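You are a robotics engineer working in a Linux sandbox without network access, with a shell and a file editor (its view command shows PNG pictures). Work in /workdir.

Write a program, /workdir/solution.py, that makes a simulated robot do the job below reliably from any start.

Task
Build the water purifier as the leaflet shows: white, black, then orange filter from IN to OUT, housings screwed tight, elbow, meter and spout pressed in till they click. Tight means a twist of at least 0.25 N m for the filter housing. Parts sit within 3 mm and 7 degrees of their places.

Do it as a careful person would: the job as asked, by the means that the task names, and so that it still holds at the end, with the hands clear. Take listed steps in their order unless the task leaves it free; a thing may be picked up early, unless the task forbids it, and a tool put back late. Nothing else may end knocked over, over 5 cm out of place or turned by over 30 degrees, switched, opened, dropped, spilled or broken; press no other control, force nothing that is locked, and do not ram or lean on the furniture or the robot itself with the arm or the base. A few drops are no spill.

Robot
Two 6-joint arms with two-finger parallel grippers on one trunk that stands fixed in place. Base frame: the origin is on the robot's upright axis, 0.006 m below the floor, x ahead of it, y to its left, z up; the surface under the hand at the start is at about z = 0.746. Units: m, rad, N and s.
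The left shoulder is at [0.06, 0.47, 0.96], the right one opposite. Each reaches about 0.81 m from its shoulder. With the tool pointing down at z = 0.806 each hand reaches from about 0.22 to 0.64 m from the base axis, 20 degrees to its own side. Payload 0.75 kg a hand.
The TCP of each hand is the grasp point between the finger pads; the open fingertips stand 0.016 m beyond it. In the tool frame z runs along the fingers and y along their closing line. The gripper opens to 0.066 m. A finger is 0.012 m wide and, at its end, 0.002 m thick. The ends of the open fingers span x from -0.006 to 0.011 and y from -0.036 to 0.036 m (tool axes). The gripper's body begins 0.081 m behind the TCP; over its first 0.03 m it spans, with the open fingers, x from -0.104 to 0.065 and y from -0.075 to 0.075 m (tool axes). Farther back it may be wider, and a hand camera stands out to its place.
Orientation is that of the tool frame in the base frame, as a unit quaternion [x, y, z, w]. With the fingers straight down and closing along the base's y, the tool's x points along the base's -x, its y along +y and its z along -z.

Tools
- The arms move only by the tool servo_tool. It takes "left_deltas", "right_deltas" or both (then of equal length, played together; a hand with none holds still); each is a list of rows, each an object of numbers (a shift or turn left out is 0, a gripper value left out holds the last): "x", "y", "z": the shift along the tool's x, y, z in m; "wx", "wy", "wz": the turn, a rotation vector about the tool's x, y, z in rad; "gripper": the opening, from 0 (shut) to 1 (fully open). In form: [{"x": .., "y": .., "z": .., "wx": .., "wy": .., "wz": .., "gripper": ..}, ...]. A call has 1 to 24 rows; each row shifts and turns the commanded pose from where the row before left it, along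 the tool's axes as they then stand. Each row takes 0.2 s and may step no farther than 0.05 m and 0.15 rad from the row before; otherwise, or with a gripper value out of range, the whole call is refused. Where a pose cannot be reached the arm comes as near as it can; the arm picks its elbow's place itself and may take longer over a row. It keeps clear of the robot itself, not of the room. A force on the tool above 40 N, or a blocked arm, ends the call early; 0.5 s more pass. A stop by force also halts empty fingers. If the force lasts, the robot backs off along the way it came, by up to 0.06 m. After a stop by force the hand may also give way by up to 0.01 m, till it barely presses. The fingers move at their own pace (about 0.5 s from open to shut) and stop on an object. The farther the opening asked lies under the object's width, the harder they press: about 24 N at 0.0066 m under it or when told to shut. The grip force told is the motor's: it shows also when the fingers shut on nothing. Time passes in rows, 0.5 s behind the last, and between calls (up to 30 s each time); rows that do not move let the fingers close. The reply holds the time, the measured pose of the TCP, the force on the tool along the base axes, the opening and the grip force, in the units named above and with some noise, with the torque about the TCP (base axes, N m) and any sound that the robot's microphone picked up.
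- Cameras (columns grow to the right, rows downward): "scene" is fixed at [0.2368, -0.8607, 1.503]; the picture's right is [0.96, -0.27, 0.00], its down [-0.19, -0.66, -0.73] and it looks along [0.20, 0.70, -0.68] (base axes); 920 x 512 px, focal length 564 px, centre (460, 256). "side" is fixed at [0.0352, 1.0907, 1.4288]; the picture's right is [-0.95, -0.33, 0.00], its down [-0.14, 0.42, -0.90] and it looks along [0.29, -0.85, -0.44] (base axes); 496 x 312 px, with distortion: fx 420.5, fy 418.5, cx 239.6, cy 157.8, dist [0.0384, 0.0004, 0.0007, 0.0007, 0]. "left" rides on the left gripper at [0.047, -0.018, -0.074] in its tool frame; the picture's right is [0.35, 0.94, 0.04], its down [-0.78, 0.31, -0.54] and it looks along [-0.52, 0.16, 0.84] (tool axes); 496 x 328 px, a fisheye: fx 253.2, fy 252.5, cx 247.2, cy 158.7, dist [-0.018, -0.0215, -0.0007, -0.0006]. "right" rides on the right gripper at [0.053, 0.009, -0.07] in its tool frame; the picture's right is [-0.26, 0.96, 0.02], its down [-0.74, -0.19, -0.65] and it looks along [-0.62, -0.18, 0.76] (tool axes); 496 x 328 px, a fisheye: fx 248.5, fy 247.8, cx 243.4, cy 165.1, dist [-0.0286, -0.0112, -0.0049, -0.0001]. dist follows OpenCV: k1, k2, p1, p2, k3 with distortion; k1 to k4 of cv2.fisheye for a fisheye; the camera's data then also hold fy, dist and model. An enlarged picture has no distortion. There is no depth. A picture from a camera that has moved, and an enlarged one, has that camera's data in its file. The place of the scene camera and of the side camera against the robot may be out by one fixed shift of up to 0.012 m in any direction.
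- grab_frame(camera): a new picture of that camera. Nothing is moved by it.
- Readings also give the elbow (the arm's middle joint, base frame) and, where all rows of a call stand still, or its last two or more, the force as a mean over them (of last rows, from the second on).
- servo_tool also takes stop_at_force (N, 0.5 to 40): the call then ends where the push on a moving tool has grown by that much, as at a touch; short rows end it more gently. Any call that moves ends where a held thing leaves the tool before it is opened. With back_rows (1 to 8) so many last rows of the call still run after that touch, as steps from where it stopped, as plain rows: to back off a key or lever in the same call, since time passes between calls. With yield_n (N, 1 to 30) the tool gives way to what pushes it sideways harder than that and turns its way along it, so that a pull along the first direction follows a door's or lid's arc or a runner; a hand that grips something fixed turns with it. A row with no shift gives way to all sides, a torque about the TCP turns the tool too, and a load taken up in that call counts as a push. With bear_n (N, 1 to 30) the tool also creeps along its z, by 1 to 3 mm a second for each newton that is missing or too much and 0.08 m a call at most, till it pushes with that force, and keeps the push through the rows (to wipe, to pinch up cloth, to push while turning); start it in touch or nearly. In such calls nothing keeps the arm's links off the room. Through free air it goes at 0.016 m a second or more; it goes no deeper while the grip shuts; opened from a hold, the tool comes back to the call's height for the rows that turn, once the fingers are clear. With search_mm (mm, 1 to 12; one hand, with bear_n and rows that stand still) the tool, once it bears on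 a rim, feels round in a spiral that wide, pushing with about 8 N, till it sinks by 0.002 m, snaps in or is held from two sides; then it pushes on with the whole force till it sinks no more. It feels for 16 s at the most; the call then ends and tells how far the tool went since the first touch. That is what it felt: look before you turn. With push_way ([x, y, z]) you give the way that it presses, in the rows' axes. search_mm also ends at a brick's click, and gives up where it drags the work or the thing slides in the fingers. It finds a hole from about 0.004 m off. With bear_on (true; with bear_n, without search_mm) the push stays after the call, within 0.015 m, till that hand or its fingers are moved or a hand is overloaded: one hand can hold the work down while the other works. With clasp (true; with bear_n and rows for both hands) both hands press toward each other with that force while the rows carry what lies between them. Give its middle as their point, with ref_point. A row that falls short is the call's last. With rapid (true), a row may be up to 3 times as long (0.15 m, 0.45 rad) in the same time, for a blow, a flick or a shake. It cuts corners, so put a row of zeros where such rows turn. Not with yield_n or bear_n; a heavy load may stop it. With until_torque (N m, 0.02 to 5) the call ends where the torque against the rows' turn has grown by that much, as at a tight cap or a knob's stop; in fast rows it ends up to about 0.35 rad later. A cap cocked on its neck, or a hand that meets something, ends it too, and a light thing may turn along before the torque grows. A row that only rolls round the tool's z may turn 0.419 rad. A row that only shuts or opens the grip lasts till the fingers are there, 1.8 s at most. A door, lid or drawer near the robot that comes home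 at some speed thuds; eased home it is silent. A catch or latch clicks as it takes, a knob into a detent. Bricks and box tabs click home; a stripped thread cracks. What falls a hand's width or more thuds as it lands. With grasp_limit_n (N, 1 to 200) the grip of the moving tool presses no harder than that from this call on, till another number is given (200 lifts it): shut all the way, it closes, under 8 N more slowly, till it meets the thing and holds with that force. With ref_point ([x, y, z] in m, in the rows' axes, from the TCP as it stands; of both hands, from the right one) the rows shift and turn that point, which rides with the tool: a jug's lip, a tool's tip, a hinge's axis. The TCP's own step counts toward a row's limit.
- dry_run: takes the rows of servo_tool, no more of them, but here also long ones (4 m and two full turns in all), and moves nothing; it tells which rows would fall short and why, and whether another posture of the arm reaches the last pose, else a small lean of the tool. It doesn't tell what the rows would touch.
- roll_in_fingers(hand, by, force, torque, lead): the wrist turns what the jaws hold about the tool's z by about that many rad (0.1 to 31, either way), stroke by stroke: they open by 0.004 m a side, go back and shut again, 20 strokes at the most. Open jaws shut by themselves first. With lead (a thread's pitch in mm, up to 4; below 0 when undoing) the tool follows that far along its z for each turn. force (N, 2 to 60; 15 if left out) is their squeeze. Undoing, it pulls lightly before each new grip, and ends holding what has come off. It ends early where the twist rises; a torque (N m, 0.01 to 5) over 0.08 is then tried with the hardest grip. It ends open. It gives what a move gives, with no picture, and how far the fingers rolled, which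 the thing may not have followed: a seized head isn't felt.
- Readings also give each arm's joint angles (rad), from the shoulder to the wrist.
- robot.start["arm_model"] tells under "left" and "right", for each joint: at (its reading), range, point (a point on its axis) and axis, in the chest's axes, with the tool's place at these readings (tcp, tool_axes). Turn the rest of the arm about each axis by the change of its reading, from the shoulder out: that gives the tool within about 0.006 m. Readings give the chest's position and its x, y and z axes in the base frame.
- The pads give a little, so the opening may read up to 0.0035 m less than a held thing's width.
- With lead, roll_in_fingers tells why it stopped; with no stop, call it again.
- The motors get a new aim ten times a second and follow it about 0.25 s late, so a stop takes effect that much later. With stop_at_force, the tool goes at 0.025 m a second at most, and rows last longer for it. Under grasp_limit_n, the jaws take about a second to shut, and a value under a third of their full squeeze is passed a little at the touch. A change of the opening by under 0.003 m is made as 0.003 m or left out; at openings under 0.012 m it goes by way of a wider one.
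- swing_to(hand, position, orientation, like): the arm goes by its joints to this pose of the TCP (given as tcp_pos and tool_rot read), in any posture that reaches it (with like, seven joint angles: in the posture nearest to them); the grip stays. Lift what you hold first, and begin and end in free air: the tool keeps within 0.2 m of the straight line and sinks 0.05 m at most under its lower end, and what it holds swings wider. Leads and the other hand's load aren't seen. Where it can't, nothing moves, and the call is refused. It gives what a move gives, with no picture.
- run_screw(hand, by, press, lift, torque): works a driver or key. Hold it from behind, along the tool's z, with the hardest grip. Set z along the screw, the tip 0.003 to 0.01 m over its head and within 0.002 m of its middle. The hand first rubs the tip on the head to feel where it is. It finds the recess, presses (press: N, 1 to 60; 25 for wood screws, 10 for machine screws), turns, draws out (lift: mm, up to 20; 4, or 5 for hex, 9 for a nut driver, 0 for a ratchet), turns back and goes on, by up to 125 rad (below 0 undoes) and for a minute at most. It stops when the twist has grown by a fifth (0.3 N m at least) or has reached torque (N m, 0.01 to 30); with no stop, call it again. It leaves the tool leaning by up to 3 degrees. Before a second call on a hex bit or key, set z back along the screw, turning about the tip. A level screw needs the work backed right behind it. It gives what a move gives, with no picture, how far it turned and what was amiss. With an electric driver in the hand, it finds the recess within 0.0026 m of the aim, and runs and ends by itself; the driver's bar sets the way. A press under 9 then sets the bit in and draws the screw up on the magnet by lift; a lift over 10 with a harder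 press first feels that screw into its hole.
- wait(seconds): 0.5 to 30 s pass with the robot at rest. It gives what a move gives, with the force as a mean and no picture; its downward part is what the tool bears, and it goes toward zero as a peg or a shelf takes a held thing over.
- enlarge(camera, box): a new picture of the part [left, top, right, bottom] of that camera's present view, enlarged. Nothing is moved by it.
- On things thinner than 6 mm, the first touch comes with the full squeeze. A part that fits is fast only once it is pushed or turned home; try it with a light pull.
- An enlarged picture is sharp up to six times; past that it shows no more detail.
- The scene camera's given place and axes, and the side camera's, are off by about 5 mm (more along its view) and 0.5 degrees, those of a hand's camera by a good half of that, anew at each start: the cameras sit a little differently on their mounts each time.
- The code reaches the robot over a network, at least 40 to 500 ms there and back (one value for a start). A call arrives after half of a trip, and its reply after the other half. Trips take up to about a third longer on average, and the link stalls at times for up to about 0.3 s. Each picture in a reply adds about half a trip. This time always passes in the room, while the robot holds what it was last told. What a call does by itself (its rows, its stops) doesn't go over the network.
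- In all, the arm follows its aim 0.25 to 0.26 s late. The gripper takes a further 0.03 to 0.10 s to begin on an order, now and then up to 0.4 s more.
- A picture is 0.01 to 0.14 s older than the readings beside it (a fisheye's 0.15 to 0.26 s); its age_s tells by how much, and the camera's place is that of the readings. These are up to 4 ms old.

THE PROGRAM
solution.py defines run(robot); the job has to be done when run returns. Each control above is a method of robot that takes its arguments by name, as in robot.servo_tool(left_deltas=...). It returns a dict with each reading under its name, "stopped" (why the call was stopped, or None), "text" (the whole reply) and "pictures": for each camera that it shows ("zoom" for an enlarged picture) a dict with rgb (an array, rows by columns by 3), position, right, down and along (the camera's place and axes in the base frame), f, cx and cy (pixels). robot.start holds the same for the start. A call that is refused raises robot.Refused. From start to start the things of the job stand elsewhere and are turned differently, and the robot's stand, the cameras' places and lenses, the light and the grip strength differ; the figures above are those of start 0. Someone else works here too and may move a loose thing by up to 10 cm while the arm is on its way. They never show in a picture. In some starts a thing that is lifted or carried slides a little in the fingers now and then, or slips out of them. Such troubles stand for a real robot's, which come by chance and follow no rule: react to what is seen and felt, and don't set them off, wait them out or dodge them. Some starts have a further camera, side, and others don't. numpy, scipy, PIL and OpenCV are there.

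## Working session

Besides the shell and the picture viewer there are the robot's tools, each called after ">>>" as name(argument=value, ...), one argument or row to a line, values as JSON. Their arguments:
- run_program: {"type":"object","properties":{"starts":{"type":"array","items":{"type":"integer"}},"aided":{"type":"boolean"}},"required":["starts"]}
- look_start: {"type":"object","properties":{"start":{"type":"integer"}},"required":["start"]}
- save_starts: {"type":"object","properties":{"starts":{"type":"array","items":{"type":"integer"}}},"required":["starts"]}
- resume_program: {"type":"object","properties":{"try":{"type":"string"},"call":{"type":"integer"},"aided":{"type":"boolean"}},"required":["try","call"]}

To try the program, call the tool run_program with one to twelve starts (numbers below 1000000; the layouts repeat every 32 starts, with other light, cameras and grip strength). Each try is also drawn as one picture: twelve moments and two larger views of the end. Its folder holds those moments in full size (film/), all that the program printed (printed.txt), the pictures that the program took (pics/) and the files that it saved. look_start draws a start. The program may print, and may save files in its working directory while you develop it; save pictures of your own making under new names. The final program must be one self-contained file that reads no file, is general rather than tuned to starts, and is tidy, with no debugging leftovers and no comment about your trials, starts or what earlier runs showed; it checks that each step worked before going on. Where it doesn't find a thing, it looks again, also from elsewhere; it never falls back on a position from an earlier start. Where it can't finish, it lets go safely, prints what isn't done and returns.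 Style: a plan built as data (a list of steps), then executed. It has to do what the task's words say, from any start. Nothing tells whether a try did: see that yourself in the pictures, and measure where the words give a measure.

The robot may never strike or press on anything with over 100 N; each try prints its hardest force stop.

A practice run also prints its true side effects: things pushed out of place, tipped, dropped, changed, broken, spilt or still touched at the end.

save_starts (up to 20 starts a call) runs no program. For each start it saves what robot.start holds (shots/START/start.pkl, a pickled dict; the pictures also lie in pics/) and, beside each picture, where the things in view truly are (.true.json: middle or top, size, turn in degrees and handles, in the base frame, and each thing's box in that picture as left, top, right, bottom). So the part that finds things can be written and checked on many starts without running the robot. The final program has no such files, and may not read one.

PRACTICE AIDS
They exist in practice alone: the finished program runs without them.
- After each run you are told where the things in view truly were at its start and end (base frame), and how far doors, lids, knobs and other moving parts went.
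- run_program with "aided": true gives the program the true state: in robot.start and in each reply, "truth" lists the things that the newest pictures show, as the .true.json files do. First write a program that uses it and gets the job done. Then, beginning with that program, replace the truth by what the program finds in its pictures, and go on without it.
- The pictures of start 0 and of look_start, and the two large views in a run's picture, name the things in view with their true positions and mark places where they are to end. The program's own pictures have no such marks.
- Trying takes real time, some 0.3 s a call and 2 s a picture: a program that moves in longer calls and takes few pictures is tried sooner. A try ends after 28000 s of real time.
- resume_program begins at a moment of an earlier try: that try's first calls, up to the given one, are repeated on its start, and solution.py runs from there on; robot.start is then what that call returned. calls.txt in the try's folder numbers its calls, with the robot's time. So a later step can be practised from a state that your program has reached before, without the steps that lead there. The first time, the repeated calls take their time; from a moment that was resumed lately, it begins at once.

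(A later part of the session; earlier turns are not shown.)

View /workdir/v/a.png

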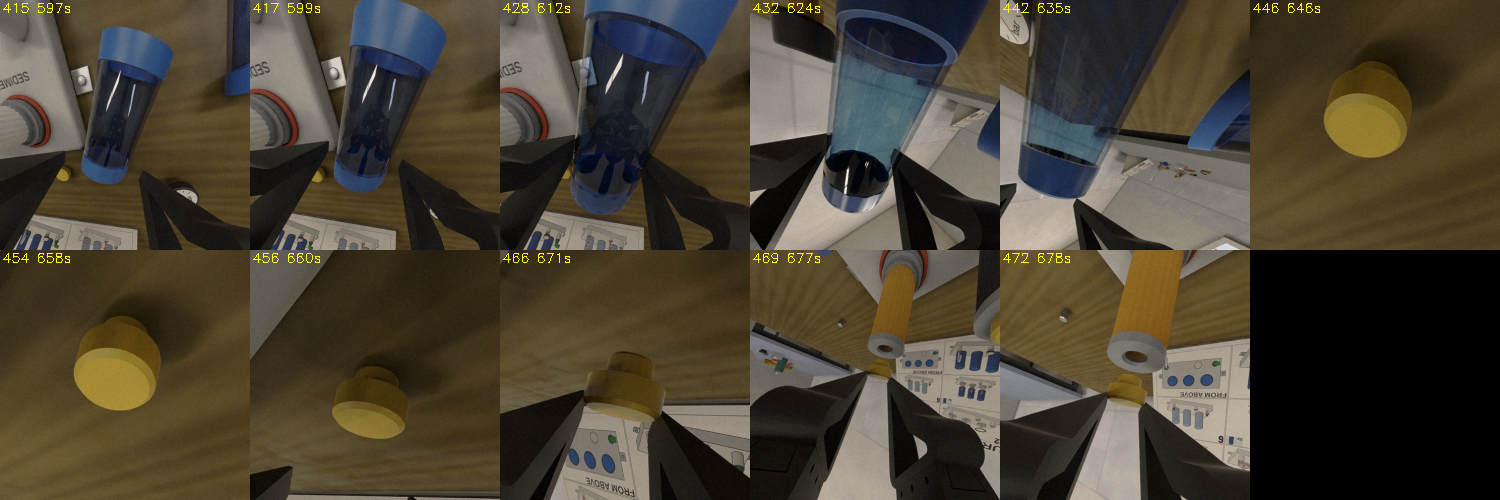

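```bash
cd /workdir && wc -l src/*.py && cat src/k_run.py
```

```text
SCREW works: clockwise, 4N push, 1080deg from z=11 to z=5 (pitch 2), torque baseline .05-.15, rises ~1.3 Nm/rad; roll stiffness ~9. After until_torque stop command = measured pose (may back-drive) -> finish with small steps. housing opening 57.5-58.2, plug 22.3. Housing order: middle first.
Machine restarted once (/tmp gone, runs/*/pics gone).
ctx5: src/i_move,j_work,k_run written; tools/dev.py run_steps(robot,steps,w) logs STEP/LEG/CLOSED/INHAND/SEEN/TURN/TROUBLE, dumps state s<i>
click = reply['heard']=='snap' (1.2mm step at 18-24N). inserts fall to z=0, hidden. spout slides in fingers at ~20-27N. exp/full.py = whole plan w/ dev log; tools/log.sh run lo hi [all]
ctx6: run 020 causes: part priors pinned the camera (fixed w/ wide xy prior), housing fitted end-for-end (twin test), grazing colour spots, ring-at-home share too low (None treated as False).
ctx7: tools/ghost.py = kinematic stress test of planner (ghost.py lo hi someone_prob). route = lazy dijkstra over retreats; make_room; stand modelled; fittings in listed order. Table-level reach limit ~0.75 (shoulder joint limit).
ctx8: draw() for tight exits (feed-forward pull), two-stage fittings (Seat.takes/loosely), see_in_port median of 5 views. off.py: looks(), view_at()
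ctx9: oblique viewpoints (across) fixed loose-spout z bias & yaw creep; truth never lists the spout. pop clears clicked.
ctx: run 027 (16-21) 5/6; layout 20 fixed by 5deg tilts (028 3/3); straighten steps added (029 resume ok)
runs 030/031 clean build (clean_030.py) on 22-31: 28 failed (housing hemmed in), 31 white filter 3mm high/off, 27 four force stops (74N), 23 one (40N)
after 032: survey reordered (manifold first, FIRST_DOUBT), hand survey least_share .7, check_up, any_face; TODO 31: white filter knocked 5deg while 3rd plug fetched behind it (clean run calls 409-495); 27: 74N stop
   127 src/a_geometry.py
   177 src/b_shape.py
   221 src/c_models.py
   252 src/d_view.py
   199 src/e_world.py
   171 src/f_arm.py
   370 src/g_cell.py
   127 src/h_plan.py
   311 src/h_reach.py
   195 src/i_move.py
   415 src/j_work.py
    78 src/k_run.py
  2643 total


# ---------------------------------------------------------------------------------------------------- the plan

Step = namedtuple("Step", "words action arguments", defaults=((),))


def on_boss(part, colour, height, entries, release, push):
    return Seat(part, "manifold", (0, BOSSES[colour], height), 0, entries, release, push)


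def in_port(part, port, yaw, depth, release_depth, push):
    x, y, top = PORTS[port]
    return Seat(part, "manifold", (x, y, top - depth), yaw, (top,), top - release_depth, push)


RING_STEPS = [Step(f"lay a ring round the {colour} filter's boss", Builder.place,
                   [on_boss("ring", colour, 0, (17,), 17, 0)]) for colour in BOSSES]
FILTER_STEPS = [Step(f"set the {colour} filter on its spigot", Builder.place,
                     [on_boss(f"{colour} filter", colour, 16, (32,), 16, 12)]) for colour in BOSSES]
PLUG_STEPS = [Step(f"push a plug into the {colour} filter", Builder.place,
                   [Seat("plug", f"{colour} filter", (0, 0, 86.5), 0, (95,), 86.5, 24)]) for colour in BOSSES]
UPRIGHT_STEPS = [Step(f"see that the {step.arguments[0].part} stands upright", Builder.straighten, step.arguments)
                 for step in FILTER_STEPS]
HOUSING_STEPS = [Step(f"screw a housing tight over the {colour} filter", Builder.screw_on,
                      [on_boss("housing", colour, 5, (120, 16), 11, 4)]) for colour in ("black", "white", "orange")]
PORT_STEPS = [
    Step("put the strainer into IN", Builder.place, [in_port("strainer", "IN", 0, 38, 7, 0)]),
    Step("put the restrictor into OUT", Builder.place, [in_port("restrictor", "OUT", 0, 38, 7, 0)]),
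    Step("click the elbow into IN", Builder.click_in, [in_port("elbow", "IN", 90, 17, 17, 30)]),
    Step("click the meter into its port", Builder.click_in, [in_port("meter", "METER", 0, 17, 17, 30)]),
    Step("click the spout into OUT", Builder.click_in, [in_port("spout", "OUT", 180, 17, 17, 30)]),
]
SPOUT_AHEAD = Step("bring the spout over early if the meter would bar its way", Builder.stand_loosely,
                   [PORT_STEPS[4].arguments[0].loosely, PORT_STEPS[3].arguments[0]])
SEATS = [step.arguments[0] for step in FILTER_STEPS + PLUG_STEPS + HOUSING_STEPS + PORT_STEPS]
SET_ASIDE = Step("set aside the parts that would get out of reach", Builder.set_aside, [SEATS])
WITHDRAW = Step("take the hands away", Builder.withdraw)
PLAN = [
    Step("look over the table", Builder.survey),
    *(Step(f"learn the errors of the {side} arm", Builder.calibrate, [side]) for side in HANDS),
    Step("find the remaining parts", Builder.find_the_rest),
    *RING_STEPS,
    SET_ASIDE,
    *FILTER_STEPS,
    *itertools.chain(*zip(PLUG_STEPS, UPRIGHT_STEPS)),
    SET_ASIDE,
    *HOUSING_STEPS,
    *PORT_STEPS[:3],
    SPOUT_AHEAD,
    *PORT_STEPS[3:],
    WITHDRAW,
]
ATTEMPTS = 12


def attempt(builder, step):
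    """Does the step, again after each mishap; gives the last mishap if it could not be done."""
    mishap = None
    for _ in range(ATTEMPTS):
        try:
            builder.free_hands()
            step.action(builder, *step.arguments)
            return None
        except Exception as trouble:
            mishap = trouble
    return mishap


def run(robot):
    builder = Builder(robot)
    for done, step in enumerate(PLAN):
        mishap = attempt(builder, step)
        if mishap:
            attempt(builder, WITHDRAW)
            print(f"Stopped, because {mishap}. Not done: {'; '.join(step.words for step in PLAN[done:-1])}.")
            return
    print("The purifier is built.")
```

```bash
cd /workdir && cat src/j_work.py
```

```text
# ---------------------------------------------------------------------------------------------------- handling

# How far a part may have slid in the fingers: as a rule, and if it is not seen within that or has missed its place.
SLIDES = [spreads(np.array([shift, 0.3, shift]), np.array([lean, angle, lean]))
          for shift, angle, lean in ((1, 2, 0.3), (5, 10, 3), (15, 15, 5))]
MOST_TRIES_WITH_LOAD = 3


class Handler(Finder):
    """Takes parts and puts them somewhere."""

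    def miss(self, thing, words):
        if thing.parent is self.cell.table:
            thing.blanks.append(thing.middle)
        thing.lose()
        raise Trouble(words)

    def check_up(self, things):
        """Sees from afar that the loose ones of the parts are where they are thought to be."""
        self.park_both()
        for thing in things:
            if thing in self.cell.loose and not thing.missed_here:
                verdicts = self.cell.watch(thing, self.cell.fixed_cameras)
                if verdicts and not any(verdicts):
                    self.miss(thing, f"the {thing.name} is not where it was")

    def confirm(self, leg):
        """Sees, from just above it, that the part is still where it was."""
        cell, thing = self.cell, leg.thing
        before, loose = thing.pose @ leg.hold.frame, thing.parent is cell.table
        doubt = rest_doubt(thing.kind, thing.local, 3, 4 if thing.local[2, 2] < 0.9 else 0.3)
        thing.loosen_about(thing.shape.bounds[0], doubt)
        verdicts = cell.watch(thing, [leg.arm.side])
        decisive = verdicts and loose and not thing.missed_here
        if not (any(verdicts) or decisive):
            verdicts = cell.watch(thing, cell.fixed_cameras)
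        if not any(verdicts) and (verdicts or loose):
            self.miss(thing, f"the {thing.name} is not where it was")
        if norm((thing.pose @ leg.hold.frame - before)[:3, 3]) > 8 * MM:
            raise Trouble(f"the {thing.name} needs another hold")

    def close_on(self, leg):
        """Shuts the fingers, and checks by their opening that the part is between them."""
        self.set_opening(leg.arm, 0)
        if not max(leg.hold.width - 4 * MM, 2 * MM) < leg.arm.opening < leg.hold.width + 3 * MM:
            self.miss(leg.thing, f"the fingers missed the {leg.thing.name}")

    def approach(self, leg):
        """Brings the open fingers round the part."""
        thing, arm, opening = leg.thing, leg.arm, opening_for(leg.hold.width)
        way = way_back(thing.name, thing.pose @ leg.hold.frame)
        arm.shunned.append(thing.pose @ leg.hold.frame)
        self.set_opening(arm, opening)
        self.travel(arm, arm.posture(shifted(thing.pose @ leg.hold.frame, way)))
        self.confirm(leg)
        arm.way_out = opening, way
        for back in [back for back in (0.1, 0.028, 0.012, 0.004, 0) if back < norm(way)]:
            self.glide(arm, shifted(thing.pose @ leg.hold.frame, back * unit(way)))
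            if back == 0.028:
                self.confirm(leg)
        arm.shunned.pop()

    def take(self, leg):
        thing, arm = leg.thing, leg.arm
        self.approach(leg)
        arm.shunned.append(arm.hand.pose)
        self.close_on(leg)
        thing.hand_over(arm.hand)
        thing.local = shifted(thing.local, -apply(thing.local, leg.hold.frame[:3, 3])[1] * Y)
        thing.loosen_about(leg.hold.frame[:3, 3], spreads(0, 0.8))
        arm.load, arm.tries_with_load = thing, 0
        if not leg.stop.holds(thing) or (thing.clicked and not leg.stop.push):
            self.lift(arm)
        arm.shunned.pop()

    def see_load(self, arm, cameras, others=()):
        """Sees how the part sits in the fingers, where it may have slid; tells whether no camera denies it."""
        thing = arm.load
        radius = max(0.06, thing.shape.bounds[1] + 0.02) if others else None
        for doubt in SLIDES[1:] if arm.tries_with_load > 1 else SLIDES:
            thing.loosen_about(inverse(thing.local)[:3, 3], doubt)
            verdicts = self.cell.watch(thing, cameras, others, radius)
            if any(verdicts) or not verdicts:
                return True
        thing.set(arm.hand, thing.local, SLIDES[0])
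        return False

    def lift(self, arm):
        """Raises the part straight out of what it stands in."""
        thing = arm.load
        if thing.depth:
            start = arm.hand.pose
            self.draw(arm, start, Z, thing.depth - MM, 9 * MM, 30 if thing.clicked else 12)
            if thing.clicked:
                self.leave_load(arm)
                raise Trouble(f"the {thing.name} sits askew and does not come out again")
            self.glide(arm, shifted(start, (thing.depth + HOVER) * Z))
            thing.depth = 0
            self.see_load(arm, [arm.side])

    def aim(self, leg, height):
        """The frame of the hand that holds the part so high over the leg's stop."""
        return shifted(leg.stop.pose, height * Z) @ inverse(leg.thing.local)

    def line_up(self, leg, entry):
        """Brings the part to just above a height at which it enters something, by what the cameras show of both."""
        cell, arm, base, before = self.cell, leg.arm, leg.stop.base, leg.thing.local
        self.glide(arm, self.aim(leg, entry + 0.012))
        if base is cell.table:
            self.see_load(arm, [arm.side])
        else:
            cell.manifold.loosen(spreads(np.array([0.3, 0.3, 0]), 0.1 * Z))
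            cell.see(cell.panorama(arm.side), cell.manifold)
            if base is not cell.manifold:
                base.loosen(spreads(0, np.array([0.7, 0.7, 0])))
            if not self.see_load(arm, cell.fixed_cameras + [arm.side], [base]) and len(leg.thing.blanks) < 2:
                leg.thing.blanks.append(leg.thing.middle)
                arm.tries_with_load = MOST_TRIES_WITH_LOAD
                raise Trouble(f"the {leg.thing.name} is not seen in the fingers")
        if step_size(self.aim(leg, 0), leg.stop.pose @ inverse(before)) > 0.6:
            raise Trouble(f"the {leg.thing.name} slid in the fingers")
        for height in (0.008, 0.005, 0.002):
            self.glide(arm, self.aim(leg, entry + height))

    def lowest(self, leg):
        """The least height over the stop to which the hand has room to go; a pushed part may slide in the fingers."""
        thing, arm, stop = leg.thing, leg.arm, leg.stop
        balls = np.vstack([finger_balls(arm.opening), finger_balls(opening_for(leg.hold.width)), arm.body])
        heights, radii = np.arange(3, -26 if stop.push else -3.1, -0.5) * MM, balls[:, 3]
        middles = apply(self.aim(leg, 0), balls[:, :3]) + heights[:, None, None] * Z
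        free = clearances(self.cell, middles, radii, [thing]).min(1) > (-2.5 if stop.push else 0.3) * MM
        free &= (heights > -3.1 * MM) | (gaps_to(thing.shape, stop.pose, middles, radii)[:, radii > 0].min(1) > 0)
        return heights[max(np.cumprod(free).sum() - 1, 0)]

    def sink(self, leg):
        """Lowers the part till it rests; where it sticks, the push grows as far as is safe there."""
        thing, arm, stop, lowest = leg.thing, leg.arm, leg.stop, self.lowest(leg)
        thing.depth, push, trim = max(stop.entries[0], SOCKET_DEPTH), 0, np.zeros(3)
        for _ in range(24):
            before = stop.offset(thing)[2]
            aim = self.aim(leg, before - 2 * MM if push else max(before - 4 * MM, lowest))
            stopped = self.glide(arm, shifted(aim, trim), push)["stopped"]
            trim, height = trimmed(trim, stop.offset(thing) * (1, 1, 0), 3 * MM), stop.offset(thing)[2]
            if stopped or thing.clicked or height < lowest + 0.7 * MM:
                break
            if before - height < MM:
                limit = stop.push if height < 3 * MM else np.clip(stop.push, 6, np.inf if stop.holds(thing) else 12)
                if push >= limit:
                    break
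                push = min(push + 6, limit)
        if push:
            self.glide(arm, self.aim(leg, height), 0)
        if not (stop.holds(thing) if stop.entries[-1] else height < 4 * MM):
            raise Trouble(f"the {thing.name} did not go down into its place")

    def let_go(self, leg):
        """Opens the fingers and backs off; the part is taken to stay as it was held."""
        thing, arm = leg.thing, leg.arm
        thing.hand_over(leg.stop.base)
        arm.load, arm.way_out = None, (opening_for(leg.hold.width), way_back(thing.name, arm.hand.pose))
        self.back_off(arm)

    def put(self, leg):
        """Brings the held part to the leg's stop; if it stands in that already, it is only turned and pushed."""
        thing, arm, stop = leg.thing, leg.arm, leg.stop
        arm.shunned.append(self.aim(leg, 0))
        turning = straight(arm, self.aim(leg, stop.offset(thing)[2])) if stop.holds(thing) else None
        if turning is not None:
            self.follow(arm, turning, 0)
        else:
            self.lift(arm)
            self.travel(arm, arm.posture(self.aim(leg, stop.entries[0] + HOVER)))
            for entry in stop.entries:
                thing.depth = stop.entries[0] - entry
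                self.line_up(leg, entry)
        self.sink(leg)
        arm.shunned.pop()
        self.let_go(leg)

    def leave_load(self, arm):
        """Opens the fingers and backs off; the part will have to be looked for."""
        thing, arm.load = arm.load, None
        thing.lose()
        arm.way_out = opening_for(arm.opening + MM), way_back(thing.name, arm.hand.pose)
        self.back_off(arm)

    def see_left(self, leg):
        """Sees whether the part stayed where it was let go."""
        self.see_at(leg.thing, leg.stop.base, leg.stop.local)

    def put_down(self, arm):
        """Gets rid of the held part: on a free spot if that can be, else on whatever it comes to rest on below."""
        thing, arm.tries_with_load = arm.load, max(arm.tries_with_load, MOST_TRIES_WITH_LOAD) + 1
        leg = arm.tries_with_load <= MOST_TRIES_WITH_LOAD + 1 and resting_leg(self.cell, thing)
        if leg:
            self.put(leg)
            return self.see_left(leg)
        for _ in range(60):
            before = arm.hand.pose
            if self.glide(arm, shifted(before, -7 * MM * Z), 0)["stopped"] or (before - arm.hand.pose)[2, 3] < 2 * MM:
                break
        return self.leave_load(arm)

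    def make_room(self, things, choose):
        """Moves away one of the fewest neighbours without which choose would give a leg for the parts."""
        cell = self.cell
        for count, thing in itertools.product((1, 2, 4), things):
            others = sorted((other for other in cell.loose if other is not thing),
                            key=lambda other: norm(other.middle - thing.middle))
            for some in itertools.combinations(others[:4], count):
                with cell.without(some):
                    freed = choose([thing])
                for other in some if freed else ():
                    if clearing_leg(cell, other, thing):
                        return self.see_left(self.carry([other], lambda held: clearing_leg(cell, held[0], thing)))
        raise OutOfReach(f"no hand can bring the {things[0].name} to its place")

    def settle_others(self, things):
        """Puts down any other part that is still held, and finds any that got lost."""
        for other in self.cell.things:
            if other not in things and self.cell.arm_with(other):
                self.put_down(self.cell.arm_with(other))
            if other not in things and not other.parent and other.last_seen is not None and not self.locate(other):
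                other.last_seen = None

    def carry(self, things, choose):
        """Does the leg that choose gives for the parts, and gives it back.

        Where the leg ends is chosen anew once it is seen how the part really sits in the fingers."""
        self.settle_others(things)
        arm = next(filter(None, map(self.cell.arm_with, things)), None)
        if not arm:
            leg = choose(things)
            if not leg:
                self.check_up(things)
                self.make_room(things, choose)
                raise Trouble(f"the {things[0].name} was hemmed in")
            self.take(leg)
            arm = leg.arm
        leg = arm.tries_with_load < MOST_TRIES_WITH_LOAD and choose([arm.load])
        if not leg:
            self.put_down(arm)
            raise Trouble(f"the {things[0].name} needs another hold")
        arm.tries_with_load += 1
        self.put(leg)
        return leg

    def free_hands(self):
        for arm in self.cell.arms.values():
            self.back_off(arm)

    def withdraw(self):
        """Puts down what is still held, and takes both hands away."""
        for arm in self.cell.arms.values():
            if arm.load:
                self.put_down(arm)
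        self.park_both()


# ---------------------------------------------------------------------------------------------------- building

SCREW_PUSH = 4
SEATED_TORQUE, TIGHT_READING = 0.35, 0.5
MOST_TURN, STROKE_RESERVE = 2000 * DEG, 15 * DEG


class Seat(namedtuple("Seat", "part base foot yaw entries release push")):
    """Where a part belongs on a base: its foot (mm) and yaw (degrees), the heights at which the foot meets something
    on the way down, the height at which the part is let go, and the hardest push (N) that it gets."""

    @property
    def home(self):
        return pose(np.array(self.foot) * MM, turn(self.yaw * DEG * Z))

    @property
    def loosely(self):
        """The seat of a fitting that is only stood in its port."""
        return self._replace(release=self.entries[0] - LOOSE_DEPTH / MM, push=0)

    def stop(self, cell):
        return Stop(cell.named(self.base)[0], shifted(self.home, (self.release - self.foot[2]) * MM * Z),
                    tuple((entry - self.release) * MM for entry in self.entries), self.push)

    def has(self, thing, height=1.8 * MM, angle=6 * DEG):
        """Whether the part was seen in the seat, at most so high over its home and so far turned."""
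        off = inverse(self.home) @ thing.local
        yaw = 0 if thing.kind.round else abs(yaw_of(off[:3, 0]))
        return (isinstance(thing.parent, Thing) and thing.parent.name == self.base and norm(off[:2, 3]) < 2.5 * MM
                and off[2, 3] < height and max(angle_between(off[:3, 2], Z), yaw) < angle)

    def takes(self, thing):
        """Whether the part may go home now. A click locks a fitting's turn, so that has to be seen right before."""
        return thing.kind.round or (self.has(thing, 7 * MM, 20 * DEG) and not thing.clicked)


class Builder(Handler):
    """Fits the parts."""

    def find_again(self, thing, seat):
        """Looks for a lost part, first in the seat if it was last seen over that; an insert is hidden there."""
        goal = seat.stop(self.cell)
        over = thing.last_seen is not None and norm((thing.last_seen - goal.pose[:3, 3])[:2]) < thing.shape.bounds[1]
        guess = (goal.base, seat.home) if over and thing.kind.round and seat.part not in INSERTS else None
        if not self.locate(thing, guess):
            if not (over and seat.part in INSERTS):
                raise Trouble(f"the {thing.name} was not found")
            thing.set(goal.base, seat.home, SEAT_DOUBT)
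        if goal.holds(thing) and thing.parent is not goal.base:
            if not self.see_at(thing, goal.base, inverse(goal.base.pose) @ thing.pose):
                raise Trouble(f"the {thing.name} was not found")
        if thing.parent is goal.base:
            thing.depth = max(goal.entries[0], SOCKET_DEPTH)

    def bring(self, seat, is_there):
        """Carries a part to the seat, leg by leg, till it is seen to be there; gives the part."""
        cell, goal = self.cell, seat.stop(self.cell)
        for _ in range(7):
            things = [thing for thing in cell.named(seat.part) if not thing.fitted]
            for thing in things:
                if not thing.parent:
                    self.find_again(thing, seat)
                if is_there(thing):
                    return thing
            things = [thing for thing in things if cell.arm_with(thing) or goal.holds(thing)] or things
            stop = goal if seat.takes(things[0]) else seat.loosely.stop(cell)
            leg = self.carry(things, lambda some: next_leg(cell, some, stop)[1])
            if leg.last and seat.part in INSERTS:
                leg.thing.set(goal.base, seat.home, SEAT_DOUBT)
            elif not (leg.last and seat.part == "ring" and self.see_at(leg.thing, goal.base, seat.home)):
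                self.see_left(leg)
        raise Trouble(f"the {seat.part} did not get home")

    def set_aside(self, seats):
        """Moves the parts that would be out of reach behind the manifold once those before them stand on it."""
        cell, homes, foreseen = self.cell, {"manifold": pose()}, []
        for i, seat in enumerate(seats):
            goal = seat.stop(cell)
            goal = goal._replace(base=cell.manifold, local=homes[seat.base] @ goal.local)
            if all(later.part != seat.part for later in seats[i + 1:]):
                for thing in cell.named(seat.part):
                    if not thing.parent and thing.last_seen is not None:
                        self.locate(thing)
                    if cell.arm_with(thing) or (thing in cell.loose and better_early(cell, thing, goal, foreseen)):
                        with contextlib.suppress(OutOfReach):
                            self.see_left(self.carry([thing], lambda some: early_leg(cell, some[0], goal, foreseen)[1]))
            homes[seat.part] = homes[seat.base] @ seat.home
            foreseen.append((KINDS[seat.part].shape, cell.manifold.pose @ homes[seat.part]))

    def stand_loosely(self, seat, barring):
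        """Stands a fitting loosely in its port now, if the part of the other seat would bar its way there later."""
        cell, goal = self.cell, seat.stop(self.cell)
        thing, foreseen = cell.named(seat.part)[0], [(KINDS[barring.part].shape, barring.stop(cell).pose)]
        leg = thing in cell.loose and next_leg(cell, [thing], goal, foreseen)[1]
        if not (leg and leg.last):
            self.bring(seat, lambda fitting: fitting.parent is goal.base and goal.holds(fitting))

    def place(self, seat):
        self.bring(seat, seat.has).fitted = True

    def straighten(self, seat):
        """Sets a seated part upright if it leans; with each try a little more of a lean is let pass."""
        thing, angles = self.cell.named(seat.part)[0], itertools.count(1.2 * DEG, 0.5 * DEG)
        thing.fitted = False
        if thing.parent is self.cell.manifold:
            self.see_at(thing, thing.parent, thing.local)
        self.bring(seat._replace(push=6), lambda part: seat.has(part, angle=next(angles))).fitted = True

    def click_in(self, seat):
        self.bring(seat, lambda thing: thing.clicked and seat.has(thing)).fitted = True

    def swivel(self, leg, start, end, push=None, **options):
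        """Turns the hand clockwise about the axis of the part, from one angle past the leg's hold to another."""
        place, angles = leg.thing.pose, np.linspace(start, end, 2 + int(abs(end - start) / (7.5 * DEG)))[1:]
        hands = place @ frames(np.zeros(3), spin(2, -angles)) @ leg.hold.frame
        if push is not None:
            hands[:, 2, 3] = leg.arm.hand.pose[2, 3]
        reply = self.follow(leg.arm, leg.arm.posture(hands), push, **options)
        lag = yaw_of((inverse(place) @ leg.arm.hand.pose @ inverse(hands[-1]) @ place)[:3, 0])
        return reply, end - lag

    def tighten(self, leg, angle):
        """Goes on in small steps from where the twist began to grow; tells whether the housing then is tight."""
        for start in angle + np.arange(3) * 6 * DEG:
            reply, _ = self.swivel(leg, start, start + 6 * DEG, SCREW_PUSH)
            if reply[f"{leg.arm.side}_wrist_torque"][2] > TIGHT_READING:
                return True
        return False

    def screw_down(self, leg, stroke):
        """Turns the housing, stroke by stroke, till it is tight."""
        for _ in range(int(MOST_TURN / stroke)):
            self.close_on(leg)
            reply, angle = self.swivel(leg, 0, stroke, SCREW_PUSH, until_torque=SEATED_TORQUE)
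            seated = "torque" in (reply["stopped"] or "") or reply[f"{leg.arm.side}_wrist_torque"][2] > SEATED_TORQUE
            if seated and self.tighten(leg, angle):
                return
            self.set_opening(leg.arm, FULL_OPENING)
            self.swivel(leg, angle, 0)
        raise Trouble("the housing did not get tight")

    def screw_on(self, seat):
        cell = self.cell
        thing = self.bring(seat, lambda housing: seat.has(housing, 9 * MM))
        thing.set(cell.manifold, shifted(seat.home, 3 * MM * Z), spreads(np.array([0.5, 0.5, 3]), 0.3))
        leg, span = longest_stroke(cell, thing)
        self.approach(leg)
        leg.arm.shunned.append(leg.arm.hand.pose)
        thing.local = shifted(thing.local, (seat.home[2, 3] + 3 * MM - thing.local[2, 3]) * Z)
        self.screw_down(leg, max(span - STROKE_RESERVE, 0.7 * span))
        self.back_off(leg.arm)
        thing.fitted = self.see_at(thing, cell.manifold, seat.home) and seat.has(thing)
        if not thing.fitted:
            raise Trouble("the housing is not down on its ring")
```

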